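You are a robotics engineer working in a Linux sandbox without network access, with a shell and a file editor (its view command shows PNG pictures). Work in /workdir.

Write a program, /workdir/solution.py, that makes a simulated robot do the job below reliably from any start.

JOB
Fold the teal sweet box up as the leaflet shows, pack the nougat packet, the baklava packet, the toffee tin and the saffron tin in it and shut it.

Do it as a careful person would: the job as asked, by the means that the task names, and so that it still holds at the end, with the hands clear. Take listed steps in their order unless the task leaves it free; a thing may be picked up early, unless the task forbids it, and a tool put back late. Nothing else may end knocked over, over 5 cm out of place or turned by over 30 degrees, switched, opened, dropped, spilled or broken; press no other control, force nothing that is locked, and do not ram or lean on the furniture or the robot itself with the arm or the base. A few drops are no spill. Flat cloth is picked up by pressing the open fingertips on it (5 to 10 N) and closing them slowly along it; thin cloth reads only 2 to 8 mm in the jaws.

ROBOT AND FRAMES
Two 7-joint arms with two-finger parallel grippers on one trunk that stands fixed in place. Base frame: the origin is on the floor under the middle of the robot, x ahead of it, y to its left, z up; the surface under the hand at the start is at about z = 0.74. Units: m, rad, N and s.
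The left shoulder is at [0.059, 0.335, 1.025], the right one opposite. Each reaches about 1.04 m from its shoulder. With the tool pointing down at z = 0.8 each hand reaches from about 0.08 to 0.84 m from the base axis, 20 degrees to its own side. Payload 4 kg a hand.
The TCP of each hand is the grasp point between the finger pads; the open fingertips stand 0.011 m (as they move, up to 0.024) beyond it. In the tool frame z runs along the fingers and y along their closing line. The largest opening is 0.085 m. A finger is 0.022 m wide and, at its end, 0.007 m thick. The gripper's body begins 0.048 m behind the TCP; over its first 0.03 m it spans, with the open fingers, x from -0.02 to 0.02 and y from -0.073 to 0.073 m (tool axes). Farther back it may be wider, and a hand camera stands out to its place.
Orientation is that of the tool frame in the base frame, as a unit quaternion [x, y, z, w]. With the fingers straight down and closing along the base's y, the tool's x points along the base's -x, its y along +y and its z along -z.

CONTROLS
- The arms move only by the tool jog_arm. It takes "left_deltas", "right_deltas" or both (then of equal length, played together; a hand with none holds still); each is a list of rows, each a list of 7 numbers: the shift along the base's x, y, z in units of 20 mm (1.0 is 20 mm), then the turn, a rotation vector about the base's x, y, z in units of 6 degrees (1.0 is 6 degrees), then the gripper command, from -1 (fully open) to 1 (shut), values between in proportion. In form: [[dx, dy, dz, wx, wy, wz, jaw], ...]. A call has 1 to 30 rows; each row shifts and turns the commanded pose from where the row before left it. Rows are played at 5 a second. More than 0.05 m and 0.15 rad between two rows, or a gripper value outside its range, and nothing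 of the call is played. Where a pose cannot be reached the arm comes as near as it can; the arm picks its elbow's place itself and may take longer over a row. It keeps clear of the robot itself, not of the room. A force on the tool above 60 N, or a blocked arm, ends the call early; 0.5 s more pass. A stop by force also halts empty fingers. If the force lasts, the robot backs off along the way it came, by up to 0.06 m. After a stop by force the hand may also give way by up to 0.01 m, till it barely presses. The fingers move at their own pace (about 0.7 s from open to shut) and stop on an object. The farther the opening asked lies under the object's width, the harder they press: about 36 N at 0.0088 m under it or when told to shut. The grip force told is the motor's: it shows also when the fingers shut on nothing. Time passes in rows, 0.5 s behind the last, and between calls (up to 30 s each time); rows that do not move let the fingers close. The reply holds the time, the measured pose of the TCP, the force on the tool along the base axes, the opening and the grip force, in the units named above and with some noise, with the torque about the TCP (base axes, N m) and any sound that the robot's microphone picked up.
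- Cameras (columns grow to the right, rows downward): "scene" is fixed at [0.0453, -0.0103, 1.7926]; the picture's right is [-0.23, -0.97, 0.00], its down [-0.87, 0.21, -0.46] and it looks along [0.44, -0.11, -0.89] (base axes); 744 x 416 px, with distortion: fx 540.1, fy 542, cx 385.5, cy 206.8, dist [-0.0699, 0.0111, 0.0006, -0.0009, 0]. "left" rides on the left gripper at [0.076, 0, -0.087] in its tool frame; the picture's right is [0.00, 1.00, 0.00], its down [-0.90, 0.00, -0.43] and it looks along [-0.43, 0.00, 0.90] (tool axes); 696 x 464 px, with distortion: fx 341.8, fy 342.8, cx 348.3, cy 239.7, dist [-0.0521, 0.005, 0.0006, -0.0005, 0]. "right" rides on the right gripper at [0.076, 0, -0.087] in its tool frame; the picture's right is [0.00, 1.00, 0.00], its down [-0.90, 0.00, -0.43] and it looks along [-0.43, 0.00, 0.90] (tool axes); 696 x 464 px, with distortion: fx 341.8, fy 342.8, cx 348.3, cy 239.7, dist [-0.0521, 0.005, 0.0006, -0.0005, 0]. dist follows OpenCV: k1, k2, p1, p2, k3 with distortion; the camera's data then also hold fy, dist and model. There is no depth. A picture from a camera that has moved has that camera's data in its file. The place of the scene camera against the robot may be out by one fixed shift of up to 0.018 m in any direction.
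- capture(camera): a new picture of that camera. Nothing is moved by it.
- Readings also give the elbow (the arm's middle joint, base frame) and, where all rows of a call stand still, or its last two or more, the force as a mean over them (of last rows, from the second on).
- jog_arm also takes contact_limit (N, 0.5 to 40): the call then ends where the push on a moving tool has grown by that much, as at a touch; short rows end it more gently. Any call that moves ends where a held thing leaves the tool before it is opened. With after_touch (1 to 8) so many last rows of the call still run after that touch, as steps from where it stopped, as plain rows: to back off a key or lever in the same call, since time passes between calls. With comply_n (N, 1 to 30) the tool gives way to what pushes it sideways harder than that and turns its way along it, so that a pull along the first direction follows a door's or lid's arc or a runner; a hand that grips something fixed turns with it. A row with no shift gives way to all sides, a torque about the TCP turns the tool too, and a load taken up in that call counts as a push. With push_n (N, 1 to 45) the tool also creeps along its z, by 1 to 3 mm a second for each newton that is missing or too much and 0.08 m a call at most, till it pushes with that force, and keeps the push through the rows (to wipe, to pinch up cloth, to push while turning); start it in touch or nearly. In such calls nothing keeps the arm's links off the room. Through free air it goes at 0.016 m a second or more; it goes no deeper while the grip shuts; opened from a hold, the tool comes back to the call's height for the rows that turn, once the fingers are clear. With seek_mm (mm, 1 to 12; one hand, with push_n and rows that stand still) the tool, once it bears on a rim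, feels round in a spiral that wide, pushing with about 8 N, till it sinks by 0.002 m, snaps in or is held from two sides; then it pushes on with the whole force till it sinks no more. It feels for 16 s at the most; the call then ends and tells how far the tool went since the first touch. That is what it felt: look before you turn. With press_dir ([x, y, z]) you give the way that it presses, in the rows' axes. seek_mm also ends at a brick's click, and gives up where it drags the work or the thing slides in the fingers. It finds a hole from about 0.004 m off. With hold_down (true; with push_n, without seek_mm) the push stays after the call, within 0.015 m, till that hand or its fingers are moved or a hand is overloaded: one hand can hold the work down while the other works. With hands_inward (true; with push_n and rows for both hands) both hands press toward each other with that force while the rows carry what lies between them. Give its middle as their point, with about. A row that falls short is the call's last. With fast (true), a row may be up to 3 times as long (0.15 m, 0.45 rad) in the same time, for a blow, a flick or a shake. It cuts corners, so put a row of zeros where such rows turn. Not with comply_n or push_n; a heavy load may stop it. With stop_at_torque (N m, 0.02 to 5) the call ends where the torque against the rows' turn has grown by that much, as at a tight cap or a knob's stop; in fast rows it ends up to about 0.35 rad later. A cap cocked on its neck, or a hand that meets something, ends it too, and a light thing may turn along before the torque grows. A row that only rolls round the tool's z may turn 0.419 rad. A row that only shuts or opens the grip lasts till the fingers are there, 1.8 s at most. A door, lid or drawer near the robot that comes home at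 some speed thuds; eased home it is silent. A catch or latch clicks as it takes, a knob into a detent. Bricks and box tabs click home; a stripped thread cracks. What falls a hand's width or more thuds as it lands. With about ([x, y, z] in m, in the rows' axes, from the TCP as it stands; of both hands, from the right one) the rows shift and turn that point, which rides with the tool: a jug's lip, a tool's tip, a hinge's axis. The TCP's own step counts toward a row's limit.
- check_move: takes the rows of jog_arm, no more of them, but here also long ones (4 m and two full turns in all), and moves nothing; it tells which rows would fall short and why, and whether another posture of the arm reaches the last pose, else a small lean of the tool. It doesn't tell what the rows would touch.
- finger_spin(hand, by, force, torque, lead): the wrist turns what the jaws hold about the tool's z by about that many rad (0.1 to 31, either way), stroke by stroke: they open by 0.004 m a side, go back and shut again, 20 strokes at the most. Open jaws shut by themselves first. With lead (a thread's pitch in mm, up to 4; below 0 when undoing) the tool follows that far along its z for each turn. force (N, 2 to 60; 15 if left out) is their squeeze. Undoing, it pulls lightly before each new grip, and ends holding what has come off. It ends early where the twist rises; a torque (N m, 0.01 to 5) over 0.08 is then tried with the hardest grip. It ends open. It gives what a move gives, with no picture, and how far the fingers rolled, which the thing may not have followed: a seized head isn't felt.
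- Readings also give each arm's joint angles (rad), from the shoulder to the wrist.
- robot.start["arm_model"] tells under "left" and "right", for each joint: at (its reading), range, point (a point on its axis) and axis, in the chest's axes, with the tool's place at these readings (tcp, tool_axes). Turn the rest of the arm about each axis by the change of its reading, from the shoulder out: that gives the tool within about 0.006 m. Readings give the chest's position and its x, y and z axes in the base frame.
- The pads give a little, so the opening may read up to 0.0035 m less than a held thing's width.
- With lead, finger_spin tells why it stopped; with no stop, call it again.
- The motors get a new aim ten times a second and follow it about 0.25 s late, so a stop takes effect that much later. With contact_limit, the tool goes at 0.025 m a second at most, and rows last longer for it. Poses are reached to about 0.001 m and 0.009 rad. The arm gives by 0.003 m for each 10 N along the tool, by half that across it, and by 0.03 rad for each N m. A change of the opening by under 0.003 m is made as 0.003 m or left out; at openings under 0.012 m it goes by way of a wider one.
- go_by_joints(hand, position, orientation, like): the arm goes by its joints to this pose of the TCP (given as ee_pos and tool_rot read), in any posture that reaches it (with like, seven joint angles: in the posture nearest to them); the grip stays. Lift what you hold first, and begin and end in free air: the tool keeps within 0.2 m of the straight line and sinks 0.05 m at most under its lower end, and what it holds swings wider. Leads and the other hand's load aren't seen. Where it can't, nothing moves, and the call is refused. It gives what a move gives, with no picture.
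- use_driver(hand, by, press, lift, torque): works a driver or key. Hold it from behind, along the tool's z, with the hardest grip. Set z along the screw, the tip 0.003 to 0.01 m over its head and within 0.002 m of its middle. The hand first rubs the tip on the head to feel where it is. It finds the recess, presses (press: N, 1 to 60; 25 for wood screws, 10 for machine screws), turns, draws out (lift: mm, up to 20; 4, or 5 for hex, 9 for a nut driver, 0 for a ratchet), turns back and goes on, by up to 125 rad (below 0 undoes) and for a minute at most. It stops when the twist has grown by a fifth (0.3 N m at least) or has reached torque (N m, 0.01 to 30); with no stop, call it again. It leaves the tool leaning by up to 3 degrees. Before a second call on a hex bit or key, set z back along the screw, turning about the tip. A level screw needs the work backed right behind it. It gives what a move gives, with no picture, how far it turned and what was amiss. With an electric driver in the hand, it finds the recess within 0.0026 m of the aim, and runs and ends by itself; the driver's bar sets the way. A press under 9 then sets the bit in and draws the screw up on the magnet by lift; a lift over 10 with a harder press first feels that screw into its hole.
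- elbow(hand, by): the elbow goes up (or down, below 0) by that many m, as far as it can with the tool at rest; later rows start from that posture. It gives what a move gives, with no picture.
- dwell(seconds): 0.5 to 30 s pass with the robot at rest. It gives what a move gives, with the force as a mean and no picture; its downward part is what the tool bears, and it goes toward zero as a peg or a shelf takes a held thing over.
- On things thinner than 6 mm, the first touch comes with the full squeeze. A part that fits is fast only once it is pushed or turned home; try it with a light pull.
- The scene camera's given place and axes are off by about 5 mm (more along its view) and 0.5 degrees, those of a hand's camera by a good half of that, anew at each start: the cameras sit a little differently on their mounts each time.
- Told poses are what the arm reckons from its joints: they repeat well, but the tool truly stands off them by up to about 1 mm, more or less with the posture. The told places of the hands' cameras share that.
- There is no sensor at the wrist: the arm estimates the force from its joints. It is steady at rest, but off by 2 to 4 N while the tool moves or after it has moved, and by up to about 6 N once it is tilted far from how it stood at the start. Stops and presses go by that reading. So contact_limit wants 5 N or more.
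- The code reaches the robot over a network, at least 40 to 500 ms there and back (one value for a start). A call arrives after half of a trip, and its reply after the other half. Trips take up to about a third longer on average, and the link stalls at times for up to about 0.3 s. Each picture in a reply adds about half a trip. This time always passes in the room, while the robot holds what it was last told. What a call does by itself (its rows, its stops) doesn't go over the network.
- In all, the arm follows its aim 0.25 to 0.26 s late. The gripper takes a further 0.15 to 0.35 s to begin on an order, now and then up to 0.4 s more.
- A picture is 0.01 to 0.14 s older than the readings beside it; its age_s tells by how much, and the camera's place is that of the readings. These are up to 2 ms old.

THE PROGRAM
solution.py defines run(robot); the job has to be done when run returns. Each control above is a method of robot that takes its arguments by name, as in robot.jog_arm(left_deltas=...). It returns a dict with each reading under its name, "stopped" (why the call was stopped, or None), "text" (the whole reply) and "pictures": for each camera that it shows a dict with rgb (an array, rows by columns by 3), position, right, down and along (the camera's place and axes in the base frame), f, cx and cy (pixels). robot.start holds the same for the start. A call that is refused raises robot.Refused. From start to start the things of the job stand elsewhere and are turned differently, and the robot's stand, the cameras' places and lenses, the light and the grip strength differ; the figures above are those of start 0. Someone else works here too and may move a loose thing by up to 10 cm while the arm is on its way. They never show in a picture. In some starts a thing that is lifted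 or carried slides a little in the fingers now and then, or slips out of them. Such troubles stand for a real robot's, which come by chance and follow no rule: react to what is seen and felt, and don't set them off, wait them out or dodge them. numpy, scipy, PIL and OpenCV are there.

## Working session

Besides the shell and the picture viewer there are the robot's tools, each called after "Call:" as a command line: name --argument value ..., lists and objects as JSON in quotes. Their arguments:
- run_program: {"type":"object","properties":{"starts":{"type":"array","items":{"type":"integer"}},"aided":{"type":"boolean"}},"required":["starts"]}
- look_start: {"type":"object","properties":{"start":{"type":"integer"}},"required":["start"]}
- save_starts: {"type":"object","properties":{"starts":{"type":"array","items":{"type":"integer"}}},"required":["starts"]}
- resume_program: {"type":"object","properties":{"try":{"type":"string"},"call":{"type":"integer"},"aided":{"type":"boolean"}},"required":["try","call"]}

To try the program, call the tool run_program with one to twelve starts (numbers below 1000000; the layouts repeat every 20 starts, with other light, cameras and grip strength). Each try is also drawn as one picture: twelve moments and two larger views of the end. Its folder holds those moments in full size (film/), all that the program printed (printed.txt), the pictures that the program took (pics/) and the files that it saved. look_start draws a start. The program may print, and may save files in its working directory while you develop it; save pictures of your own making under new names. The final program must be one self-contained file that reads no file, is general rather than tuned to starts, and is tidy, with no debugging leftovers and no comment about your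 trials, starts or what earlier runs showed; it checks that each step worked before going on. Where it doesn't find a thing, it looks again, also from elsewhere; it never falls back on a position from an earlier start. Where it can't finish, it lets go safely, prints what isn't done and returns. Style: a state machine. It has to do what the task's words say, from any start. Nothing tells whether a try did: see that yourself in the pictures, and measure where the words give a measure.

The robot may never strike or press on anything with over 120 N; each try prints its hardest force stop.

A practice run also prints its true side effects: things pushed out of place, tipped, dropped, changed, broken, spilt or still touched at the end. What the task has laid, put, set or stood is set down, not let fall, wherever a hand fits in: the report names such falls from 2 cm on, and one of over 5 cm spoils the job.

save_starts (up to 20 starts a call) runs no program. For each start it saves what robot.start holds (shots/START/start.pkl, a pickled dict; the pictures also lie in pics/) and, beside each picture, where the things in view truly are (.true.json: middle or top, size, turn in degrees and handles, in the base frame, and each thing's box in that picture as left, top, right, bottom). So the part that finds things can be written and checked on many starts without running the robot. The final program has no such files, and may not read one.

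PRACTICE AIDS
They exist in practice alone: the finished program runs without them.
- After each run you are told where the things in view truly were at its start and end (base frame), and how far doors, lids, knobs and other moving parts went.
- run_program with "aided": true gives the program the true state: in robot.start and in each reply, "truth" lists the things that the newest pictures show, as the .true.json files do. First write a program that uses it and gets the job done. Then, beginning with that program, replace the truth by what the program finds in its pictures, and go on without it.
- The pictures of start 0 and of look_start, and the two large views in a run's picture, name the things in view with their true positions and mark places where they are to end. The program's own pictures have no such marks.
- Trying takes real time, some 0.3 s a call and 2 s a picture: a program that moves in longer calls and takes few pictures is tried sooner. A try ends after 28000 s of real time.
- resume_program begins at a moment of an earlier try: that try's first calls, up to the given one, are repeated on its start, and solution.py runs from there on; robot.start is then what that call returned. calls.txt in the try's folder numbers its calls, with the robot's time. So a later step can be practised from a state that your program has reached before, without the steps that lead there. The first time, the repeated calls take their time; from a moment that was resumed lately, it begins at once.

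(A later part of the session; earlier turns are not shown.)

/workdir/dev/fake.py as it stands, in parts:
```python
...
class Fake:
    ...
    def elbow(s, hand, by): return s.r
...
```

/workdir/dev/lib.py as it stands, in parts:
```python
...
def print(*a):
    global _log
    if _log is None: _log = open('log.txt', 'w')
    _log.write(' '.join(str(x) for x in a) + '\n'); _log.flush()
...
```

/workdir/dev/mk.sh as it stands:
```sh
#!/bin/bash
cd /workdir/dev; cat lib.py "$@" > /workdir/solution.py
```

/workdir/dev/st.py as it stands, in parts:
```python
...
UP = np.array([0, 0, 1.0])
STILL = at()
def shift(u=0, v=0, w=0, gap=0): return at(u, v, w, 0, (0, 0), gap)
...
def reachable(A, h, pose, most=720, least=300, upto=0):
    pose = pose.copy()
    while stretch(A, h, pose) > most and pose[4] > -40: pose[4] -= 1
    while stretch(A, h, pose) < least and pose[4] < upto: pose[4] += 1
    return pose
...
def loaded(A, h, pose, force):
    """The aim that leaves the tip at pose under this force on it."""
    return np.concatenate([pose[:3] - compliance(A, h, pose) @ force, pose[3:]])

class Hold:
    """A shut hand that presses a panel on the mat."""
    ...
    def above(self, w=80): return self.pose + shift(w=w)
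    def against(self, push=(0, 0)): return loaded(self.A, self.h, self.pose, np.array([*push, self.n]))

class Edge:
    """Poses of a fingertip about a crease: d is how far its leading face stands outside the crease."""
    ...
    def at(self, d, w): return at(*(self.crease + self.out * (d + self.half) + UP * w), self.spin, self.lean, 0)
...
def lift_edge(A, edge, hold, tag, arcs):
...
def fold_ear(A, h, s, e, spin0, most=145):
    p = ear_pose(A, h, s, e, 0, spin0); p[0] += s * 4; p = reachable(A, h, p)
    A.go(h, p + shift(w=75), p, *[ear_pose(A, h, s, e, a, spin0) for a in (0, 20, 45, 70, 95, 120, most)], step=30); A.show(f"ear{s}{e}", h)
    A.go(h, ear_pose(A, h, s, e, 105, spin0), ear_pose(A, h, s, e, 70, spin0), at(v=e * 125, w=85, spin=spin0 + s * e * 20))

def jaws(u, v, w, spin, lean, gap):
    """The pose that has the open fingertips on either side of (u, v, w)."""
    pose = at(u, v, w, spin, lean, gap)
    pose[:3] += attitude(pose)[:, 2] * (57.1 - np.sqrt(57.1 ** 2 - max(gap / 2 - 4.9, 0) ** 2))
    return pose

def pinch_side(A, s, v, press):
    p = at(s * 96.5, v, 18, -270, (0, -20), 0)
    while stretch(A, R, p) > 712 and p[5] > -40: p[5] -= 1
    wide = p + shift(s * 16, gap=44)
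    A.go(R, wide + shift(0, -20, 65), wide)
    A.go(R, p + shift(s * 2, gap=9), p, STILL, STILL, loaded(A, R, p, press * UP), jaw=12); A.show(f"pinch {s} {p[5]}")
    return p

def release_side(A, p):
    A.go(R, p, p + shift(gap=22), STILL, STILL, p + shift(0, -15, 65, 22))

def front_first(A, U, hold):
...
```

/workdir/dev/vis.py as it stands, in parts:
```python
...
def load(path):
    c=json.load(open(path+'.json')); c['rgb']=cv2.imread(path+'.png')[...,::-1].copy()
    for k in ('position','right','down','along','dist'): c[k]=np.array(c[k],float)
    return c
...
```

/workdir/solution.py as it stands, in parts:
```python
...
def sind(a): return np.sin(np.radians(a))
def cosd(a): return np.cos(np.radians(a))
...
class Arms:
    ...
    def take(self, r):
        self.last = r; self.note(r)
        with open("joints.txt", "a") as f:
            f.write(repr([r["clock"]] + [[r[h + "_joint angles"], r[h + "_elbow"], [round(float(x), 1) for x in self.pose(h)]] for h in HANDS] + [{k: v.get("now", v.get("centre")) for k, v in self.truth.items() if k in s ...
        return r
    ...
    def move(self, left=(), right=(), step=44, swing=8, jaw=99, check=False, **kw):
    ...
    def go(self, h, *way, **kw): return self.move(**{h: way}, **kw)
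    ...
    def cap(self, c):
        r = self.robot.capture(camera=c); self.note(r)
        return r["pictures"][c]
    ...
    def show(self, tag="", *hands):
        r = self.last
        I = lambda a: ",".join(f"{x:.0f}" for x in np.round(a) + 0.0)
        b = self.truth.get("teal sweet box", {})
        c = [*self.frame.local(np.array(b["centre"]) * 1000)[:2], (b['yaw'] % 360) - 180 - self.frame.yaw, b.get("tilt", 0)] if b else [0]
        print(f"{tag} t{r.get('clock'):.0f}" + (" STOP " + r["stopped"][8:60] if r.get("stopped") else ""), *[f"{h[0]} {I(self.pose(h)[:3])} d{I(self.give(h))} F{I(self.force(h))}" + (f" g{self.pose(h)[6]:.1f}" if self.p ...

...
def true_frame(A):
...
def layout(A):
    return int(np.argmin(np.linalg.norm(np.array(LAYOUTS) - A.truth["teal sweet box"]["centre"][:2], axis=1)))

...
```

```bash
cd /workdir/dev; cat st.py; cat e15.py; cat e16.py
```

```text
SHOULDER = {L: np.array([59, 335, 1025]), R: np.array([59, -335, 1025])}
UP = np.array([0, 0, 1.0])
STILL = at()
def shift(u=0, v=0, w=0, gap=0): return at(u, v, w, 0, (0, 0), gap)
def stretch(A, h, pose):
    q = A.frame.to_base(at(*pose[:3], 0, pose[4:6], 0))
    return np.linalg.norm(q[:3] - 334 * attitude(q)[:, 2] - SHOULDER[h])
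def reachable(A, h, pose, most=720, least=300, upto=0):
    pose = pose.copy()
    while stretch(A, h, pose) > most and pose[4] > -40: pose[4] -= 1
    while stretch(A, h, pose) < least and pose[4] < upto: pose[4] += 1
    return pose
def compliance(A, h, pose):
    dx, dy = (A.frame.point(pose[:3]) - SHOULDER[h])[:2] / 1000
    return np.array([[0.58, 0, 0.5 * dx], [0, 0.58, 0.4 * dy], [0.5 * dx, 0.4 * dy, 0.3 + dx * dx + dy * dy]])
def loaded(A, h, pose, force):
    """The aim that leaves the tip at pose under this force on it."""
    return np.concatenate([pose[:3] - compliance(A, h, pose) @ force, pose[3:]])

class Hold:
    """A shut hand that presses a panel on the mat."""
    def __init__(self, A, h, u, v, lean):
        self.A, self.h = A, h
        side = 1 if h == L else -1
        self.pose = reachable(A, h, at(u, v, 0, side * 270, (-8, side * lean), 0), least=480, upto=8)
        self.pose[2] = 3 + 11 * sind(lean) + 6 * abs(sind(self.pose[4]))
        self.n = min(32, 25 / compliance(A, h, self.pose)[2, 2])
    def above(self, w=80): return self.pose + shift(w=w)
    def against(self, push=(0, 0)): return loaded(self.A, self.h, self.pose, np.array([*push, self.n]))

class Edge:
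    """Poses of a fingertip about a crease: d is how far its leading face stands outside the crease."""
    def __init__(self, A, h, crease, out, length, spin, half, overhang=5):
        self.A, self.h, self.length, self.spin = A, h, length, spin
        self.out, self.crease = np.array([*out, 0], float), np.array([*crease, 0], float)
        self.lean = reachable(A, h, at(*(self.crease + self.out * (length + half + 6)), spin, -self.out[:2] * overhang))[4:6]
        tilt = -np.dot(self.lean, out)
        self.half = half * cosd(tilt) + 3 * np.tan(np.radians(tilt))
        self.crease[2] = half * sind(tilt)
    def at(self, d, w): return at(*(self.crease + self.out * (d + self.half) + UP * w), self.spin, self.lean, 0)
    def arc(self, a, push, down=0):
        along, across = self.out * cosd(a) + UP * sind(a), UP * cosd(a) - self.out * sind(a)
        return loaded(self.A, self.h, self.at(self.length * cosd(a), self.length * sind(a)), push * along - min(2, a / 6) * across + down * UP)

def stroke(A, edge, hold, steps):
    """Steps of (angle, push, down), with the holding hand bearing against the push."""
    A.move(**{edge.h: [edge.arc(*s) for s in steps], hold.h: [hold.against(-0.55 * s[1] * cosd(s[0]) * edge.out[:2]) for s in steps]})

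def land(A, edge, hold):
    n = edge.length + 6
    A.move(**{edge.h: [edge.at(n, 45), edge.at(n, 9), edge.at(n, -3), STILL], hold.h: [hold.against()]})
    z0 = A.pose(edge.h)[2] - edge.crease[2]
    edge.crease[2] += z0
    return z0

def lift_edge(A, edge, hold, tag, arcs):
    h = edge.h
    push = arcs[0][1]
    for attempt in range(3):
        z0 = land(A, edge, hold)
        stroke(A, edge, hold, [(0, 0, 3), (0, push / 2, 3), (0, push, 2)] + arcs)
        A.show(f"{tag} z0 {z0:.1f} give {A.give(h) @ edge.out:.1f}")
        if A.give(h) @ edge.out > 2.5 or "Fake" in str(type(A.robot)): return True
        A.move(**{h: [at(w=45)], hold.h: [hold.against()]})
        true_frame(A)
    raise Short()

def fold_side(A, s, hold, over=1):
    e = Edge(A, L, (s * 96.5, 18), (s, 0), 47, 180, 11, over)
    lift_edge(A, e, hold, f"side{s}", [(4, 22), (8, 22), (12, 22), (16, 22), (20, 21), (25, 19), (31, 16), (38, 13)] if s < 0 else [(4, 18), (8, 18), (12, 18), (16, 18), (20, 17), (25, 16), (31, 14), (38, 12)])
    A.move(left=[e.at(52, 31), e.at(56, 12), e.at(52, 2), e.at(44, 2), e.at(38, 3), e.at(35, 9), e.at(30, 16), e.at(20, 23), e.at(3, 27), e.at(-13, 26), e.at(-24, 25)],
           right=[hold.against()] * 4 + [hold.against(-4 * e.out[:2])]); A.show(" over", L)
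    return e

def ear_pose(A, h, s, e, a, spin0, w=None, r=42):
    off = 12
    u = 100 - r * sind(a) + off * cosd(a) + 14 * max(0, 1 - a / 30)
    v = 88 + r * cosd(a) + off * sind(a)
    return reachable(A, h, at(s * u, e * v, 9 + 8 * sind(a) if w is None else w, spin0 + s * e * a * 0.45, (s * 12 * cosd(a), e * (16 + 4 * sind(a))), 0))

def fold_ear(A, h, s, e, spin0, most=145):
    p = ear_pose(A, h, s, e, 0, spin0); p[0] += s * 4; p = reachable(A, h, p)
    A.go(h, p + shift(w=75), p, *[ear_pose(A, h, s, e, a, spin0) for a in (0, 20, 45, 70, 95, 120, most)], step=30); A.show(f"ear{s}{e}", h)
    A.go(h, ear_pose(A, h, s, e, 105, spin0), ear_pose(A, h, s, e, 70, spin0), at(v=e * 125, w=85, spin=spin0 + s * e * 20))

def jaws(u, v, w, spin, lean, gap):
    """The pose that has the open fingertips on either side of (u, v, w)."""
    pose = at(u, v, w, spin, lean, gap)
    pose[:3] += attitude(pose)[:, 2] * (57.1 - np.sqrt(57.1 ** 2 - max(gap / 2 - 4.9, 0) ** 2))
    return pose

def pinch_side(A, s, v, press):
    p = at(s * 96.5, v, 18, -270, (0, -20), 0)
    while stretch(A, R, p) > 712 and p[5] > -40: p[5] -= 1
    wide = p + shift(s * 16, gap=44)
    A.go(R, wide + shift(0, -20, 65), wide)
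    A.go(R, p + shift(s * 2, gap=9), p, STILL, STILL, loaded(A, R, p, press * UP), jaw=12); A.show(f"pinch {s} {p[5]}")
    return p

def release_side(A, p):
    A.go(R, p, p + shift(gap=22), STILL, STILL, p + shift(0, -15, 65, 22))

def front_first(A, U, hold):
    h = L
    e = Edge(A, L, (U, 103), (0, 1), 90.5, 180, 6, 2)
    lift_edge(A, e, hold, "front", [(a, 11) for a in (3, 6, 10, 14, 18, 23, 28, 33)] + [(38, 9)])
    way = lambda *pts: [at(U, v, z, lean=(0, l)) for v, z, l in pts]
    A.move(left=way((190, 56, 3), (207, 34, 15), (208, 7, 28)), right=[hold.against()]); A.show(" out", h)
    A.go(h, *way((192, 7, 33), (184, 17, 35), (172, 32, 35), (155, 48, 35), (135, 58, 35), (112, 64, 35), (94, 66, 35)), step=20); A.show(" up", h)
    A.move(left=way((125, 62, 35), (150, 48, 35), (164, 36, 35)), right=[STILL, STILL, hold.above(70)]); A.show(" rest", h)

def front_roll(A, U=0):
    way = lambda u, *pts: [at(u, v, z, lean=(4, l)) for v, z, l in pts]
    A.go(L, at(U))
    p = pinch_side(A, -1, -20, 12)
    A.go(L, *way(U, (148, 50, 35), (128, 70, 35), (104, 84, 35), (92, 86, 35)), step=16); A.show(" raise")
    A.go(L, *way(U, (78, 84, 32), (66, 77, 27), (57, 68, 22), (53, 59, 18)), step=14); A.show(" hook")
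    release_side(A, p); A.show("near free", L)
    p = pinch_side(A, 1, -55, 0)
    A.go(L, *way(U, (51, 50, 18), (49, 40, 18)), step=8); A.show(" down")
    release_side(A, p); A.show("far free", L)

def click(A, biter, U, lean):
    bite = lambda inner, outer, w, l=0: jaws(U, (inner + outer) / 2, w + 11 * abs(sind(lean)), KEEP_SPIN[biter], (lean, l), outer - inner)
    def test(tag, *way):
        r = A.go(biter, *way); A.show(f" {tag} {A.last[biter + '_gripper_force']}", biter)
        return A.pose(biter)[6] < 13
    for b in ((55, 94, 20), (61, 94, 13), (66, 94, 9)): test(b[0], bite(*b))
    for tag, way in (("shut", [bite(85, 85.1, 10), STILL, STILL, STILL]), ("up", [bite(85, 85.1, 14), STILL, STILL]), ("lean+", [bite(85, 85.1, 13, 10), STILL, STILL]),
                     ("lean++", [bite(85, 85.1, 13, 20), STILL, STILL]), ("lean-", [bite(85, 85.1, 12, -8), STILL, STILL]), ("back", [bite(85, 85.1, 12, 8), STILL, STILL])):
        if test(tag, *way): break
    A.cap(biter)
    test("square", bite(88, 88.1, 9), STILL, STILL)
    test("open", at(gap=26), STILL, STILL, STILL)
    test("out", at(w=70))
    A.cap(biter)
KEEP_SPIN = {R: -180, L: 180}

def run(robot):
    A = Arms(robot)
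    if robot.start["clock"] > 5:
        A.cap("scene"); true_frame(A); A.show("resumed")
        A.move(left=[at(45, 48, 50), at(90, 90, 110, lean=(10, 25))], right=[jaws(-60, 72, 31, -180, (-22, 0), 44)]); A.show("left off")
        A.cap(R)
        click(A, R, -60, -22)
        return
    k = layout(A)
    true_frame(A)
    hold = Hold(A, R, 40, -12, 24)
    A.move(left=[at(-100, 170, 170, 180, (0, 0), 0)], right=[hold.above(110) + shift(v=-60)], fast=True)
    A.take(robot.elbow(hand=R, by=0.3))
    A.cap("scene")
    A.move(left=[at(-160, 18, 80)], right=[hold.above(12), hold.above(0)])
    try:
        e = fold_side(A, -1, hold)
        old, hold = hold, Hold(A, R, -40, -12, 24)
        far = reachable(A, L, at(150, 30, 85, 180, (-5, 0)))
        A.move(left=[e.at(-3, 45), e.at(16, 85) + shift(v=50), at(0, 90, 95), far], right=[old.above(0), old.above(14), hold.above(14), hold.above(0)])
        true_frame(A)
        e = fold_side(A, 1, hold)
        true_frame(A)
        A.move(left=[e.at(-3, 45), e.at(16, 85), reachable(A, L, at(120, 125, 90, 180, (0, 8)))], right=[hold.against()])
        fold_ear(A, L, 1, 1, 180)
        fold_ear(A, L, -1, 1, 180)
        A.cap("scene")
        true_frame(A)
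        front_first(A, -20, hold)
        true_frame(A)
        front_roll(A)
    except Short: print("gave up")

def slow(A, e, hold, push, down, angles, names):
    z0 = land(A, e, hold)
    stroke(A, e, hold, [(0, 0, down), (0, push / 2, down), (0, push, down * 0.67)]); out = []
    names = ["teal sweet box " + n for n in names]
    if any(n not in A.live for n in names): A.cap("scene")
    if any(n not in A.live for n in names): A.cap(L)
    for a in angles:
        A.move(**{L: [e.arc(a, push), STILL, STILL]})
        now = "/".join(f"{A.truth.get(n, {}).get('now', -99):.1f}" for n in names)
        out.append(f"{a}:{now},z{A.pose(L)[2] - e.crease[2]:.1f},g{A.give(L) @ e.out:.1f},F{A.force(L) @ e.out:.1f}/{A.force(L)[2]:.1f}")
        if A.give(L) @ e.out < 1.5 and a > 5: break
    print(f"z0 {z0:.1f}", *out); A.show("", R)
    A.move(left=[A.aim(L) + shift(*(e.out[:2] * 30), 3), at(w=90)], right=[hold.against()]); A.show("after", L)

def run(robot):
    A = Arms(robot)
    if robot.start["clock"] > 5:
        A.cap("scene"); true_frame(A); A.cmd[R][6] = 0; A.show("resumed")
        A.go(L, at(50, 88, 75, lean=(12, 18)), at(w=56)); A.show("over", L)
        for w in (48, 43, 38, 32):
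            A.go(L, at(w=w), STILL); A.show(f"press {w}")
        A.go(R, at(gap=13), STILL, STILL, STILL); A.show("ease")
        A.go(R, at(gap=0), STILL, STILL, STILL); A.show("again")
        A.go(R, at(gap=26), STILL, STILL, STILL); A.show("open")
        A.go(L, at(w=60), at(90, 90, 110)); A.show("off")
        A.go(R, at(w=70)); A.cap(R); A.show("end")
        return
    k = layout(A)
    true_frame(A)
    hold = Hold(A, R, 40, -12, 24)
    spin = 90 if k == 2 else 180
    A.move(left=[at(-100, 170, 170, spin, (0, 0), 80 if k == 2 else 0)], right=[hold.above(110) + shift(v=-60)], fast=True)
    A.take(robot.elbow(hand=R, by=0.3))
    A.move(left=[at(-160 if k != 2 else -110, 18, 80)], right=[hold.above(12), hold.above(0)])
    e = Edge(A, L, (-96.5, 18), (-1, 0), 47, spin, 11, {0: 1, 9: 4, 8: 1, 2: -4}[k])
    if k == 2:
        e.crease[2] = 0
        e.at = lambda d, w: jaws(-96.5 - d + 39.9, 18, w + e.crease[2] + 47 * sind(4), 90, (-4, 0), 80)
    slow(A, e, hold, 16 if k == 2 else 22, 10 if k == 8 else 3, (0, 4, 8, 11, 14, 17, 20, 23, 26, 30, 35, 40), ["right side"])
    true_frame(A)
    A.go(L, at(-60, 190, 90, 180, (0, 0), 0), fast=True)
    e = Edge(A, L, (20, 103), (0, 1), 90.5, 180, 6, 5 if k in (0, 8) else 8)
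    slow(A, e, hold, 11, 3, (3, 10, 17, 23, 28, 33, 38, 45), ["front wall", "wall top", "inner wall"])
```

```bash
cd /workdir/dev
ls ../runs/019_start2 ../runs/019_start2/pics ../runs/019_start2/film; tail -5 ../runs/019_start2/calls.txt | cut -c1-250; cat ../runs/019_start2/log.txt; cat fake.py; cat vis.py; nproc; free -g
```

```text
../runs/019_start2:
calls.txt
film
film.png
joints.txt
log.txt
pics
printed.txt
solution.py

../runs/019_start2/film:
00_97s.png
01_103s.png
02_103s.png
03_110s.png
04_116s.png
05_116s.png
06_120s.png
07_120s.png
08_126s.png
09_133s.png
10_133s.png
11_136s.png

../runs/019_start2/pics:
076_scene.json
076_scene.png
089_right.json
089_right.png
62 130.8 s jog_arm
63 132.8 s jog_arm
64 134.2 s jog_arm
65 135.6 s jog_arm
66 135.9 s capture
resumed t120 l 86,93,103 d0,0,0 F0,-1,1 r -60,88,16 d0,0,0 F1,-1,5 g9.2 iw=108 wt=72 fw=90 rs=88 lfe=90 ls=88 
over t121 l 50,88,56 d0,0,0 F0,0,-1  
press 48 t122 l 50,88,54 d0,0,6 F-2,1,9 r -60,88,15 d0,0,0 F1,-1,4 g9.6  
press 43 t124 l 50,87,54 d0,-1,11 F-5,3,17 r -60,88,15 d0,0,0 F1,-1,3 g9.6  
press 38 t125 l 51,87,53 d1,-1,15 F-8,4,26 r -60,88,15 d0,0,0 F1,-1,3 g9.6  
press 32 t126 l 51,87,53 d1,-1,21 F-11,4,36 r -60,88,15 d0,0,0 F2,-1,3 g9.6  
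   NOTE heard: click, click
ease t129 l 51,86,52 d1,-2,20 F-9,3,35 r -62,89,13 d-2,1,-3 F-2,0,-1 g13.2 iw=93 wt=86 
again t131 l 51,87,52 d1,-1,20 F-9,4,35 r -61,89,12 d-1,0,-4 F0,-1,-2 g9.6 wt=88 
open t133 l 52,86,52 d2,-2,20 F-9,3,34 r -62,90,12 d-1,2,-3 F-1,1,-3 g26.4  
off t134 l 90,90,110 d0,0,0 F0,1,0 r -61,90,12 d-1,2,-3 F-1,1,-3 g26.4  
end t136 l 90,90,110 d0,0,0 F0,1,0 r -61,89,67 d-1,1,-3 F1,-2,-2 g26.4  
"""Dry run of solution.py on a contact-free stand-in: checks row limits, counts time."""
import sys, pickle, json, numpy as np, os, importlib.util
from scipy.spatial.transform import Rotation as Rot
class Fake:
    class Refused(Exception): pass
    def __init__(s, k):
        s.start = pickle.load(open(f'/workdir/shots/{k}/start.pkl', 'rb'))
        tr = {}
        for c in ('scene', 'left', 'right'):
            j = json.load(open(f'/workdir/shots/{k}/pics/000_{c}.true.json'))
            for t in (j if isinstance(j, list) else j.get('things', j.get('truth'))): tr[t['name']] = t
        s.start['truth'] = list(tr.values())
        s.r = dict(s.start); s.r['clock'] = 0.0; s.r['text'] = ''; s.calls = 0
    def jog_arm(s, left_deltas=None, right_deltas=None, **kw):
        r = dict(s.r); n = 0; s.calls += 1
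        for h, rows in (('left', left_deltas), ('right', right_deltas)):
            if rows is None: continue
            n = len(rows); assert 1 <= n <= 30
            p = np.array(r[h + '_ee_pos']); q = Rot.from_quat(r[h + '_tool_rot'])
            for w in rows:
                w = np.array(w); assert np.isfinite(w).all(), w
                m = 3 if kw.get('fast') else 1
                m = 2.79 if m == 1 and np.linalg.norm(w[:3]) < 0.01 else m
                assert np.linalg.norm(w[:3]) * .02 <= .05 * m and np.radians(np.linalg.norm(w[3:6]) * 6) <= .15 * m and abs(w[6]) <= 1, w
                p = p + w[:3] * .02; q = Rot.from_rotvec(np.radians(w[3:6] * 6)) * q
            r[h + '_ee_pos'] = list(p); r[h + '_tool_rot'] = list(q.as_quat()); r[h + '_finger_gap'] = (1 - w[6]) * .0425
        r['clock'] = round(r['clock'] + n * .2 + .65, 1); r['stopped'] = None; s.r = r
        return r
    def go_by_joints(s, hand, position, orientation, like=None):
        s.r = dict(s.r, clock=s.r['clock'] + 4, stopped=None); s.r[hand + '_ee_pos'] = position; s.r[hand + '_tool_rot'] = orientation; return s.r
    def elbow(s, hand, by): return s.r
    def capture(s, camera): s.r = dict(s.r, clock=round(s.r['clock'] + .2, 1)); return dict(s.r, pictures=s.start['pictures'])
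os.chdir('/workdir/tmp')
for k in sys.argv[1:]:
    sp = importlib.util.spec_from_file_location('sol', '/workdir/solution.py'); m = importlib.util.module_from_spec(sp); sp.loader.exec_module(m)
    f = Fake(int(k)); m.run(f); print(k, 'ok', f.r['clock'], f.calls)
import json, cv2, numpy as np
from lib import *
from builtins import print
def load(path):
    c=json.load(open(path+'.json')); c['rgb']=cv2.imread(path+'.png')[...,::-1].copy()
    for k in ('position','right','down','along','dist'): c[k]=np.array(c[k],float)
    return c
def project(c,P):
    d=np.asarray(P,float)-c['position']
    z=d@c['along']; x=d@c['right']/z; y=d@c['down']/z
    k1,k2,p1,p2,k3=c['dist']; r=x*x+y*y; g=1+r*(k1+r*(k2+r*k3))
    return np.stack([c['f']*(x*g+2*p1*x*y+p2*(r+2*x*x))+c['cx'], c['fy']*(y*g+p1*(r+2*y*y)+2*p2*x*y)+c['cy']],-1)
def rectify(c,B,u0,u1,v0,v1,s,w=3):
    u,v=np.meshgrid(np.arange(u1,u0,-1/s),np.arange(v1,v0,-1/s),indexing='ij')
    P=B.o+np.stack([u,v,np.full_like(u,w)],-1)@B.R.T/1000
    m=project(c,P).astype(np.float32)
    return cv2.remap(c['rgb'],m[...,0],m[...,1],cv2.INTER_CUBIC)
2
               total        used        free      shared  buff/cache   available
Mem:               3           0           3           0           0           3
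Swap:              0           0           0
```

View /workdir/start0/pics/000_scene.png

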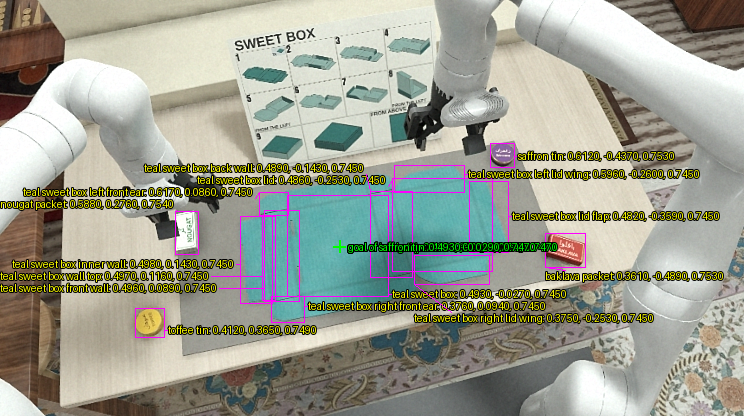

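View /workdir/runs/019_start2/film/11_136s.png

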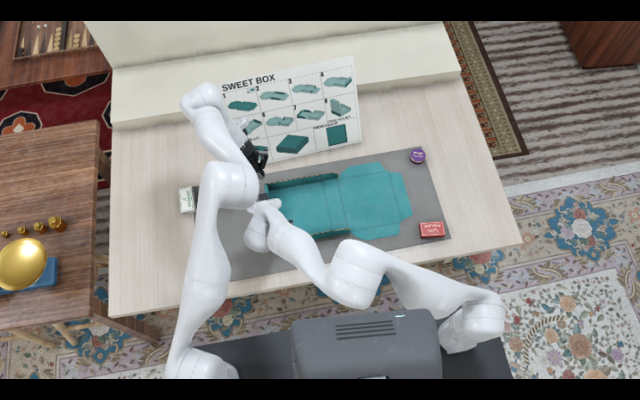

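```bash
cd /workdir/dev; cat old/st2.py | sed -n 1,200p | grep -n "def fold_flap" -A22; cat old/e8.py; ls ../tmp | head -50; tail -1 ../runs/019_start2/joints.txt | cut -c1-1500
```

```text
102:def fold_flap(A, h, hinge, out, length, spin, tag, holder=L):
103-    out = np.array(out, float)
104-    A.brace(holder, out * 7)
105-    z0, lean, hinge = edge_lift(A, h, hinge, out, length, spin, pre=10, tag=tag)
106-    def P(d, w): return at(*(hinge + out * d), z0 + w)
107-    A.go(h, P(length + 20, 2), step=25)
108-    A.go(h, *[P(d, w) for d, w in ((length + 8, 2), (length + 2, 7), (32, 16), (18, 23), (2, 25), (-12, 23))], step=12); A.show(f"over {np.round(A.give(h),1)}", h)
109-    A.go(h, P(-20, 16), P(-25, 8), step=6); A.show(f"flat {np.round(A.give(h),1)}", h)
110-    A.go(h, P(-26, 2), at(), at(), step=3); A.show(f"flat2 {np.round(A.give(h),1)}", h)
111-    A.go(h, P(-22, 18), P(-5, 30), P(12, 36), P(18, 75), step=20); A.show("off", h)

def run(robot):
    A = Arms(robot)
    k = layout(A)
    if k in (3, 5):
        A.cap("scene"); true_frame(A)
        A.move(left=[at(-30, 30, 220, 270, (0, 10), 0), at(0, -195, 70, lean=(-8, 30)), at(w=11)], right=[at(-100, -330, 220, -270, (0, 0), 0), at(-150, -300, 150), at(-150, -265, 100)]); A.show("above")
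        A.cap("scene")
        A.press(L, (-1.5, 5), 4); A.show("press")
        fold_flap(A, R, (-92, -265), (-1, 0), 40, -270, "near wing")
        A.go(R, at(0, -310, 90))
        fold_flap(A, R, (92, -265), (1, 0), 40, -270, "far wing")
        A.cap("scene"); true_frame(A)
        fold_flap(A, R, (0, -312.7), (0, -1), 39.3, -180, "flap")
        A.let_go(L)
        A.cap(R); A.cap("scene"); A.show("end")
        return
    true_frame(A)
    A.move(left=[at(-100, 220, 200, 270, (0, 0), 0), at(-150, 45, 100)], right=[at(-30, -220, 200, -270, (0, -10), 0), at(0, -20, 11, lean=(-8, -30))]); A.show("above")
    A.cap("scene")
    A.press(R, (-3, -5), 4); A.show("press")
    fold_side(A, -1)
    A.go(L, at(0, 70, 95))
    fold_side(A, 1)
    true_frame(A)
    A.brace(R, (0, 0))
    fold_ear(A, L, 1, 1, 180)
    fold_ear(A, L, -1, 1, 180)
    A.cap("scene")
    true_frame(A)
    front(A, *{0: (105, 48, 38), 7: (125, 55, 38), 2: (143, 60, 44)}[k])
    A.let_go(R)
    A.cap(L); A.cap("scene"); A.show("end")
a.png
joints.txt
log.txt
m.png
m0.png
m1.png
[135.6, [[0.469, 0.976, 0.761, 1.105, -0.897, 1.564, 0.264], [0.3759, 0.178, 1.2569], [90.0, 90.4, 110.3, 179.2, 12.2, 17.9, 0.0]], [[1.337, 0.812, 0.506, 1.524, -0.073, 0.654, -0.937], [0.137, -0.0317, 1.312], [-61.3, 89.3, 66.9, -179.8, -21.9, -0.2, 26.4]], {'teal sweet box': [0.514, 0.045, 0.746], 'nougat packet': [0.618, 0.393, 0.752], 'teal sweet box inside': None, 'baklava packet': [0.38, -0.351, 0.754], 'toffee tin': [0.376, 0.328, 0.753], 'saffron tin': [0.642, -0.374, 0.753], 'teal sweet box inner wall': 90.6, 'teal sweet box wall top': 88.5, 'teal sweet box front wall': 89.4, 'teal sweet box right side': 89.2, 'teal sweet box left front ear': 89.6, 'teal sweet box left side': 89.2, 'grey work mat': [0.508, -0.013, 0.742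], 'teal sweet box right back ear': 0.0, 'teal sweet box back wall': -0.1, 'teal sweet box left back ear': 0.0}]
```

```bash
cd /workdir/dev; tail -22 ../runs/016_start2/log.txt; echo; cat ../runs/017_start2/log.txt; echo; tail -3 ../runs/020_start0/log.txt; cat e14.py | tail -22; python3 - <<'E'
import json,numpy as np
for k in range(20):
    tr={}
    for c in ('scene','left','right'):
        j=json.load(open(f'/workdir/shots/{k}/pics/000_{c}.true.json'))
        for t in (j if isinstance(j,list) else j.get('things',j.get('truth'))): tr[t['name']]=t
    b=tr['teal sweet box']; o=np.array(b['centre'][:2]); y=np.radians(b['yaw']%360-180); Rm=np.array([[np.cos(y),-np.sin(y)],[np.sin(y),np.cos(y)]])
    s=f"{k} {o[0]:.2f},{o[1]:.2f} "
    for n in ('nougat packet','toffee tin','baklava packet','saffron tin'):
        t=tr.get(n)
        if t:
            p=(np.array(t['centre'][:2])-o)@Rm*1000; s+=f"{n[0]}({p[0]:.0f},{p[1]:.0f}"+(f",{(t['yaw']-np.degrees(y)+90)%180-90:.0f}" if 'packet' in n else '')+") "
    print(s)
E
```

```text
 over t25 l -87,17,26 d-3,-1,0 F-7,-1,1 rs=133 
side1 z0 -0.7 give 10.4 t33 l 147,18,29 d10,0,7 F15,-2,4 r -43,-13,6 d0,4,17 F-8,-5,31 ls=35 rs=67 
 over t36 l 88,18,28 d4,0,3 F6,0,0 ls=130 
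ear11 t42 l 66,61,15 d0,0,1 F0,0,0 lfe=138 ls=62 
ear-11 t51 l -66,60,14 d0,-1,1 F0,1,-1 lfe=71 rfe=140 
front z0 -0.8 give 8.7 t60 l -20,190,30 d2,9,0 F1,11,2 r -43,-13,6 d4,1,17 F-5,-7,29 wt=12 iw=12 fw=6 rfe=72 rs=64 
 crease t61 l -20,171,45 d0,6,2 F-2,9,6 wt=44 iw=19 fw=0 
 up t67 l -19,95,66 d1,1,2 F-1,3,4 wt=38 iw=13 fw=75 lfe=86 rfe=85 
 rest t69 l -19,162,32 d1,0,0 F0,-2,-1 wt=20 iw=6 fw=35 lfe=71 rfe=72 
pinch -1 -20.0 t74 l 25,163,33 d0,0,1 F0,-2,1 r -95,-25,19 d3,2,6 F3,-1,7 g2.7 fw=32 rfe=84 rs=89 box2,0,0,0
 hook t78 l 27,56,64 d2,3,5 F-1,6,5 r -95,-25,19 d3,1,6 F3,-1,7 g2.7 wt=56 iw=16 fw=91 lfe=123 rfe=95 ls=67 box2,0,0,0
near free t80 l 27,54,64 d2,1,5 F0,4,4  box2,-1,0,0
pinch 1 -20.0 t85 l 26,53,62 d1,0,3 F0,3,3 r 98,-55,19 d2,0,1 F3,-1,-2 g3.2 wt=59 lfe=90 rfe=94 ls=90 rs=86 box1,-2,0,0
 down t86 l 27,48,44 d2,-1,4 F-1,2,3 r 98,-55,19 d2,0,1 F3,-1,-1 g3.2 wt=88 rs=90 box1,-2,0,0
far free t90 l 27,48,43 d2,-1,3 F-1,2,2  box1,-2,0,0
 over t95 l 26,48,43 d1,-1,3 F0,1,2 r -59,72,56 d0,0,1 F0,1,-3 g54.5 wt=91 iw=14 box1,-2,0,0
 touch t97 l 26,48,43 d1,-1,3 F-1,1,2 r -58,70,41 d0,-1,0 F-2,0,-1 g54.5  box1,-2,0,0
 both t99 l 27,50,35 d2,-2,7 F-2,-1,9 r -60,72,32 d-1,0,1 F-1,-2,-1 g44.4 wt=98 iw=22 rfe=92 box1,-2,0,0
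 bite t101 l 25,45,80 d0,0,0 F-1,-1,0 r -59,84,24 d1,-1,6 F-2,-5,8 g20.4 iw=62 fw=89 rfe=90 
 shut 21.2 t103 r -59,85,24 d1,-3,7 F-3,-9,10 g20.0  
free t107 STOP in row 5 (right hand): the arm was blocked (hand on  r -65,73,48 d0,0,0 F1,0,-6 g30.8 wt=83 iw=50 fw=87 bw=2 box-4,-3,0,5
end t107 STOP in row 5 (right hand): the arm was blocked (hand on  l 25,46,95 d0,0,0 F-1,0,0 r -65,73,48 d0,0,0 F1,0,-6 g30.8  box-5,-3,0,5

resumed t99 l 25,52,35 d0,0,0 F-2,-1,9 r -60,74,32 d0,0,0 F-1,-2,-1 g44.4 rfe=92 iw=23 wt=98 fw=91 lfe=90 rs=90 ls=90 
left off t101 l 88,92,103 d-2,2,-7 F-1,-1,1 r -59,73,31 d0,1,2 F-3,-1,2 g44.8 rfe=90 iw=21 
 55 1.2 t103 r -59,75,24 d0,0,2 F-3,-3,5 g39.2 iw=33 
 61 4.0 t104 r -58,77,17 d1,0,1 F-1,-2,1 g33.5 iw=46 
 66 3.1 t106 r -59,81,14 d1,1,2 F-1,-2,2 g26.8 iw=57 
 shut 19.5 t108 r -59,86,14 d1,0,0 F0,0,0 g22.0 iw=72 wt=90 box0,3,0,0
 up 18.3 t110 r -60,85,18 d0,0,0 F0,1,-3 g19.2 iw=84 wt=82 
 lean+ 22.3 t112 r -60,85,17 d0,0,-1 F0,0,-2 g15.2 iw=98 wt=73 bw=-2 box-4,-4,-2,1
 lean++ 20.8 t113 r -60,85,16 d0,0,-1 F-1,-3,0 g14.4 iw=100 box-6,-6,-4,11
 lean- 15.7 t116 r -61,87,18 d-1,2,1 F-1,1,2 g14.4 iw=109 wt=69 fw=91 bw=0 box-1,-3,0,1
 back 22.2 t118 r -60,85,16 d0,0,0 F-1,-1,-2 g9.2 wt=72 bw=-3 box-2,-6,-1,8
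 square 21.1 t120 r -58,87,16 d2,-1,2 F1,-1,5 g9.2 bw=0 box2,-1,0,0
 open 0.0 t122 r -58,87,16 d2,-1,2 F-1,1,0 g26.4 iw=106 box2,0,0,0
 out 0.0 t123 r -60,88,70 d0,0,0 F1,-1,-4 g26.4  box2,0,0,0

z0 0.1 3:1.8/0.8/0.6,z4.3,g4.5,F5.1/0.8 10:5.4/3.6/3.1,z15.0,g4.5,F4.6/1.0 17:9.1/6.2/5.4,z25.7,g4.6,F4.2/0.6 23:11.9/8.5/7.6,z33.9,g4.5,F4.3/-0.3 28:0.0/-0.1/0.1,z41.3,g0.3,F0.2/1.6
 t39 r 40,-13,7 d7,0,18 F-1,-4,27  
after t41 l 20,214,89 d0,0,-1 F2,0,0  
    A.cap("scene")
    A.move(left=[at(-160, 18, 80)], right=[hold.above(12), hold.above(0)])
    kw = {0: dict(slow="teal sweet box right side"), 8: dict(over=1, slow="teal sweet box right side"), 2: {}, 4: dict(over=1), 5: dict(over=2, push=13, rate=2), 9: dict(over=2, rate=5)}[k]
    try:
        e = fold_side(A, -1, hold, **kw)
        kw.pop("slow", 0)
        old, hold = hold, Hold(A, R, -40, -12, 24)
        far = reachable(A, L, at(150, 30, 85, 180, (-5, 0)))
        A.move(left=[e.at(-3, 45), e.at(16, 85) + shift(v=50), at(0, 90, 95), far], right=[old.above(0), old.above(14), hold.above(14), hold.above(0)])
        true_frame(A)
        e = fold_side(A, 1, hold, **kw)
        true_frame(A)
        A.move(left=[e.at(-3, 45), e.at(16, 85), reachable(A, L, at(120, 125, 90, 180, (0, 8)))], right=[hold.against()])
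        fold_ear(A, L, 1, 1, 180)
        fold_ear(A, L, -1, 1, 180)
        A.cap("scene")
        true_frame(A)
        front_first(A, -20, hold)
        true_frame(A)
        front_roll(A)
        A.cap(L); A.cap("scene"); A.show("end")
    except Short: print("gave up")
0 0.49,-0.03 n(84,306,0) t(-95,389) b(-116,-466,61) s(133,-406) 
1 0.61,-0.05 n(45,351,-10) t(-171,221) b(-46,-415,34) s(132,-356) 
2 0.51,0.05 n(118,344,1) t(-126,284) b(-133,-395,82) s(129,-422) 
3 0.46,0.03 n(67,368,55) t(-33,235) b(-103,-436,-55) s(99,-440) 
4 0.45,0.04 n(-65,348,21) t(56,350) b(44,-478,58) s(-46,-405) 
5 0.65,0.13 n(-67,413,39) t(66,306) b(-12,-507,12) s(30,-410) 
6 0.46,0.14 n(-20,384,89) t(-160,206) b(138,-365,49) s(-159,-400) 
7 0.66,0.04 n(-98,345,-36) t(64,237) b(-163,-430,-65) s(-77,-435) 
8 0.56,-0.03 n(-107,406,52) t(111,298) b(116,-458,-10) s(12,-462) 
9 0.49,0.19 n(-45,287,-41) t(130,281) b(-126,-435,34) s(64,-534) 
10 0.59,0.07 n(138,228,70) t(-52,344) b(-136,-413,-30) s(133,-372) 
11 0.56,0.02 n(-175,218,-82) t(64,342) b(-158,-365,41) s(26,-472) 
12 0.60,-0.02 n(67,259,8) t(76,346) b(-154,-444,77) s(130,-383) 
13 0.63,0.13 n(-113,271,27) t(48,304) b(-136,-380,56) s(-23,-426) 
14 0.60,0.05 n(-117,348,-22) t(-100,236) b(24,-443,-82) s(108,-427) 
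15 0.53,0.10 n(-126,263,74) t(21,437) b(-34,-465,6) s(132,-418) 
16 0.59,0.00 n(-102,305,-19) t(-2,263) b(-124,-435,30) s(23,-464) 
17 0.50,-0.00 n(51,366,-77) t(-78,306) b(126,-423,43) s(-80,-465) 
18 0.51,0.13 n(-22,345,-15) t(-87,240) b(-166,-434,56) s(105,-514) 
19 0.56,-0.01 n(-146,209,-14) t(-114,340) b(91,-481,-66) s(-86,-518) 
```

```bash
cd /workdir/dev; cp st.py old/st3.py; python3 - <<'E'
s=open('st.py').read()
a=s.index('def fold_side'); b=s.index('def ear_pose')
s=s[:a]+'''def rising(push, top=38):
    return [(a, push * min(1, 1.55 - a / 40)) for a in (4, 8, 11, 13.5, 16, 18.5, 21, 24, 28, 33, top)]

def fold_panel(A, e, hold, push, tag, flat=False):
    lift_edge(A, e, hold, tag, rising(push))
    n, k = e.length, e.length / 47
    way = [e.at(n + 5, 31 * k), e.at(n + 9, 12), e.at(n + 5, 2), e.at(n - 3, 2), e.at(38 * k, 3)] + [e.at(d * k, w * k) for d, w in ((35, 9), (30, 16), (20, 23), (3, 27), (-13, 26))]
    way += [e.at(-22, 18), e.at(-28, 10), e.at(-31, 0), STILL] if flat else [e.at(-24, 25)]
    A.move(**{e.h: way, hold.h: [hold.against()] * 4 + [hold.against(-4 * e.out[:2])]}); A.show(" over", e.h)

def fold_side(A, s, hold):
    e = Edge(A, L, (s * 96.5, 18), (s, 0), 47, 180, 11, 1)
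    fold_panel(A, e, hold, 22 if s < 0 else 18, f"side{s}")
    return e

'''+s[b:]
a=s.index('def front_first')
s=s[:a]+'''def front_first(A, U, hold, push):
    h = L
    e = Edge(A, L, (U, 103), (0, 1), 90.5, 180, 6, 5)
    lift_edge(A, e, hold, "front", [(a, push * min(1, 1.9 - a / 36)) for a in (3, 6, 10, 14, 18, 22, 26, 30, 34, 38, 43)])
    way = lambda *pts: [at(U, v, z, lean=(0, l)) for v, z, l in pts]
    A.move(left=way((188, 62, 3), (207, 36, 15), (208, 7, 28)), right=[hold.against()]); A.show(" out", h)
    A.go(h, *way((192, 7, 33), (184, 17, 35), (172, 32, 35), (155, 48, 35), (135, 58, 35), (112, 64, 35), (94, 66, 35)), step=20); A.show(" up", h)
    A.move(left=way((125, 62, 35), (150, 48, 35), (164, 36, 35)), right=[STILL, STILL, hold.above(70)]); A.show(" rest", h)

def front_roll(A, U):
    way = lambda u, *pts: [at(u, v, z, lean=(4, l)) for v, z, l in pts]
    A.go(L, at(U))
    p = pinch_side(A, -1, -15, 14)
    A.go(L, *way(U, (148, 50, 35), (128, 70, 35), (104, 84, 35), (92, 86, 35)), step=16); A.show(" raise")
    A.go(L, *way(U, (78, 84, 32), (66, 77, 27), (57, 68, 22), (53, 59, 18)), step=14); A.show(" hook")
    release_side(A, p); A.show("near free", L)
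    p = pinch_side(A, 1, -55, 0)
    A.go(L, *way(U, (51, 50, 18), (49, 40, 18)), step=8); A.show(" down")
    release_side(A, p); A.show("far free", L)

def lock(A, U):
    lean = -20
    bite = lambda inner, outer, w, l=0: jaws(-58, (inner + outer) / 2, w + 11 * abs(sind(lean)), 0, (lean, l), outer - inner)
    clear = at(-90, -90, 130, -270, (0, 0), 55)
    A.move(left=[at(lean=(10, 18))], right=[clear]); A.go(R, at(spin=0), swing=23)
    A.go(R, at(-80, 20, 110, 0, (lean, 0)), bite(44, 99, 75), bite(44, 99, 54), bite(44, 98, 37)); A.show("touch")
    A.move(left=[at(U, 52, 28)], right=[bite(47, 95, 28), bite(50, 94, 25)]); A.show("both")
    hold = reachable(A, L, at(58, 5, 6, 180, (12, 6), 0))
    A.move(left=[at(U, 44, 48), at(50, 30, 70, 180, hold[4:6]), hold + shift(w=40), hold, loaded(A, L, hold, 18 * UP)], right=[STILL, bite(55, 94, 19, -2), bite(61, 94, 13, -5), bite(66, 94, 9, -8)]); A.show("held")
    for attempt in range(4):
        A.go(R, bite(86, 86.1, 10, -8), STILL, STILL); A.show(" shut", R)
        A.go(R, bite(86, 86.1, 11, 3), bite(86, 86.1, 12, 14), STILL, swing=6); A.show(" lean", R)
        g = A.pose(R)[6]
        A.go(R, bite(88, 88.1, 11, 0), STILL); A.show(" square", R)
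        if A.pose(R)[6] < 11: break
    top = reachable(A, L, at(50, 88.5, 56, 180, (12, 12), 0))
    A.go(L, hold, hold + shift(w=70), top + shift(w=20), top)
    for n in (30, 42):
        r = A.move(left=[loaded(A, L, top - shift(w=2), n * UP), STILL], right=[STILL, at(gap=13), STILL, STILL, STILL]); A.show(f"press {n}")
        if "click" in r["text"]: break
        A.go(R, at(gap=0), STILL, STILL, STILL)
    A.go(R, at(gap=26), STILL, STILL)
    A.move(left=[top, top + shift(w=30)], right=[STILL, at(w=85)]); A.show("locked")

def back_ear(A, s):
    def pose(a, r=40, off=15, w=24):
        return reachable(A, R, at(s * (96.5 - r * sind(a) + off * cosd(a)), -88 - r * cosd(a) - off * sind(a), w, -180, (0, -10), 0))
    A.go(R, pose(0, off=24, w=75), pose(0, off=24), *[pose(a) for a in (0, 30, 60, 90, 120)], pose(150, off=13), pose(172, off=8), STILL, step=24); A.show(f"back ear {s}", R)
    A.go(R, pose(140), pose(100), pose(75, off=18), pose(75, off=18, w=75)); A.show(" off", R)

def tray_hold(A):
    return Hold(A, L, 0, 42, 22)

def back_ears(A):
    hold = tray_hold(A)
    A.go(R, at(-110, -60, 110, lean=(0, 0), gap=0), at(-130, -140, 110))
    A.go(R, at(spin=-180), swing=23)
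    A.go(L, hold.above(85), hold.above(10), hold.against()); A.show("tray")
    for s in (-1, 1): back_ear(A, s)
    return hold

def wings(A, old, U=0):
    hold = Hold(A, L, 45, -228, 24)
    A.move(left=[old.above(0), old.above(85), hold.above(85), hold.above(14), hold.above(0)], right=[at(60, -260, 100), at(-150, -300, 100), at(-155, -260, 70, -180, (0, 0))])
    true_frame(A)
    e = Edge(A, R, (-92, -258), (-1, 0), 40, -180, 11, 1)
    fold_panel(A, e, hold, 21, "near wing", True)
    old, hold = hold, Hold(A, L, -45, -228, 24)
    A.move(right=[e.at(-20, 22), e.at(-3, 38), e.at(10, 80) + shift(v=-50), at(0, -330, 90), reachable(A, R, at(150, -270, 80, -180, (-3, 0)))], left=[old.above(0), old.above(14), STILL, hold.above(14), hold.above(0)])
    true_frame(A)
    e = Edge(A, R, (92, -258), (1, 0), 40, -180, 11, 1)
    fold_panel(A, e, hold, 18, "far wing", True)
    old, hold = hold, Hold(A, L, U, -205, 20)
    A.move(right=[e.at(-20, 22), e.at(-3, 38), e.at(10, 80) + shift(v=-50), at(U, -370, 85, -270, (0, 0))], left=[old.above(0), old.above(14), STILL, hold.above(14), hold.above(0)])
    true_frame(A)
    e = Edge(A, R, (U, -312.7), (0, -1), 39.3, -270, 11, 1)
    fold_panel(A, e, hold, 20, "flap", True)
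    old, hold = hold, tray_hold(A)
    A.move(right=[e.at(-20, 22), e.at(-3, 38), e.at(10, 70)], left=[old.above(0), old.above(85), hold.above(85), hold.above(10), hold.above(0)]); A.show("flap off", R)
    return hold

def lid_pose(A, a, r, lean, U=0):
    centre, r = (np.array([-91.8, 1.5]), r + 47.9) if a <= 90 else (np.array([-91.8, 49.4]), r)
    tip = centre + r * np.array([-cosd(a), sind(a)]) - 1.5 * np.array([sind(a), cosd(a)]) - 11 * np.array([cosd(lean), sind(lean)])
    return reachable(A, R, at(U, *tip, -270, (0, -lean), 0))

def raise_lid(A, hold, U=0):
    e = Edge(A, R, (U, -100), (0, -1), 214.2, -270, 11, 1)
    lift_edge(A, e, hold, "back wall", [(a, 14) for a in (2, 5, 8, 11, 14, 18, 22, 27)])
    A.move(right=[lid_pose(A, a, r, l, U) for a, r, l in ((30, 168, 8), (35, 158, 16), (43, 148, 24), (55, 140, 30), (70, 138, 28), (90, 138, 20))], left=[hold.against()], step=30); A.show(" upright")
    A.go(R, *[lid_pose(A, a, 138, 20, U) for a in (100, 110, 120, 130)], step=16); A.show(" creased")
'''
open('st.py','w').write(s)
E
cat > e17.py <<'E'

def run(robot):
    A = Arms(robot)
    if robot.start["clock"] > 5:
        A.cap("scene"); true_frame(A); A.show("resumed")
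        hold = back_ears(A)
        A.cap("scene")
        hold = wings(A, hold)
        A.cap("scene"); true_frame(A)
        raise_lid(A, hold)
        A.go(R, *[lid_pose(A, a, 138, l) for a, l in ((110, 20), (90, 25), (75, 35), (60, 42))]); A.cap("scene"); A.show("rest")
        stop = at(0, 106, 14, 270, (0, 20), 0)
        A.go(L, hold.above(0), hold.above(70), stop + shift(0, 15, 70), stop + shift(v=8), stop)
        A.go(R, *[lid_pose(A, a, 138, l) for a, l in ((75, 35), (90, 25), (110, 20), (130, 15), (150, 8))]); A.cap("scene"); A.show("150")
        for a in (160, 165, 170, 175, 180, 183, 187):
            A.go(R, lid_pose(A, a, 138, 3), STILL); A.show(f"{a}")
        A.cap(L)
        A.go(R, at(w=62), STILL, STILL); A.show("eased")
        A.go(R, at(0, -50, 200)); A.cap("scene"); A.show("off")
        return
    k = layout(A)
    true_frame(A)
    hold = Hold(A, R, 40, -12, 24)
    A.move(left=[at(-100, 170, 170, 180, (0, 0), 0)], right=[hold.above(110) + shift(v=-60)], fast=True)
    A.take(robot.elbow(hand=R, by=0.3))
    A.cap("scene")
    A.move(left=[at(-160, 18, 80)], right=[hold.above(12), hold.above(0)])
    try:
        e = fold_side(A, -1, hold)
        old, hold = hold, Hold(A, R, -40, -12, 24)
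        far = reachable(A, L, at(150, 30, 85, 180, (-5, 0)))
        A.move(left=[e.at(-3, 45), e.at(16, 85) + shift(v=50), at(0, 90, 95), far], right=[old.above(0), old.above(14), hold.above(14), hold.above(0)])
        true_frame(A)
        e = fold_side(A, 1, hold)
        true_frame(A)
        A.move(left=[e.at(-3, 45), e.at(16, 85), reachable(A, L, at(120, 125, 90, 180, (0, 8)))], right=[hold.against()])
        fold_ear(A, L, 1, 1, 180)
        fold_ear(A, L, -1, 1, 180)
        A.cap("scene")
        true_frame(A)
        front_first(A, -20, hold, 20 if k in (0, 4, 5) else 24)
        true_frame(A)
        front_roll(A, 20)
        true_frame(A)
        lock(A, 20)
    except Short: print("gave up")
E
./mk.sh st.py e17.py; python3 fake.py 0 5 9 4; python3 - <<'E'
import re
s=open('/workdir/solution.py').read().replace('robot.start["clock"] > 5','True')
open('/workdir/solution.py','w').write(s)
E
python3 fake.py 2; ./mk.sh st.py e17.py
```

```text
0 ok 93.5 44
5 ok 93.5 44
9 ok 93.8 44
4 ok 93.8 44
2 ok 92.4 37
```

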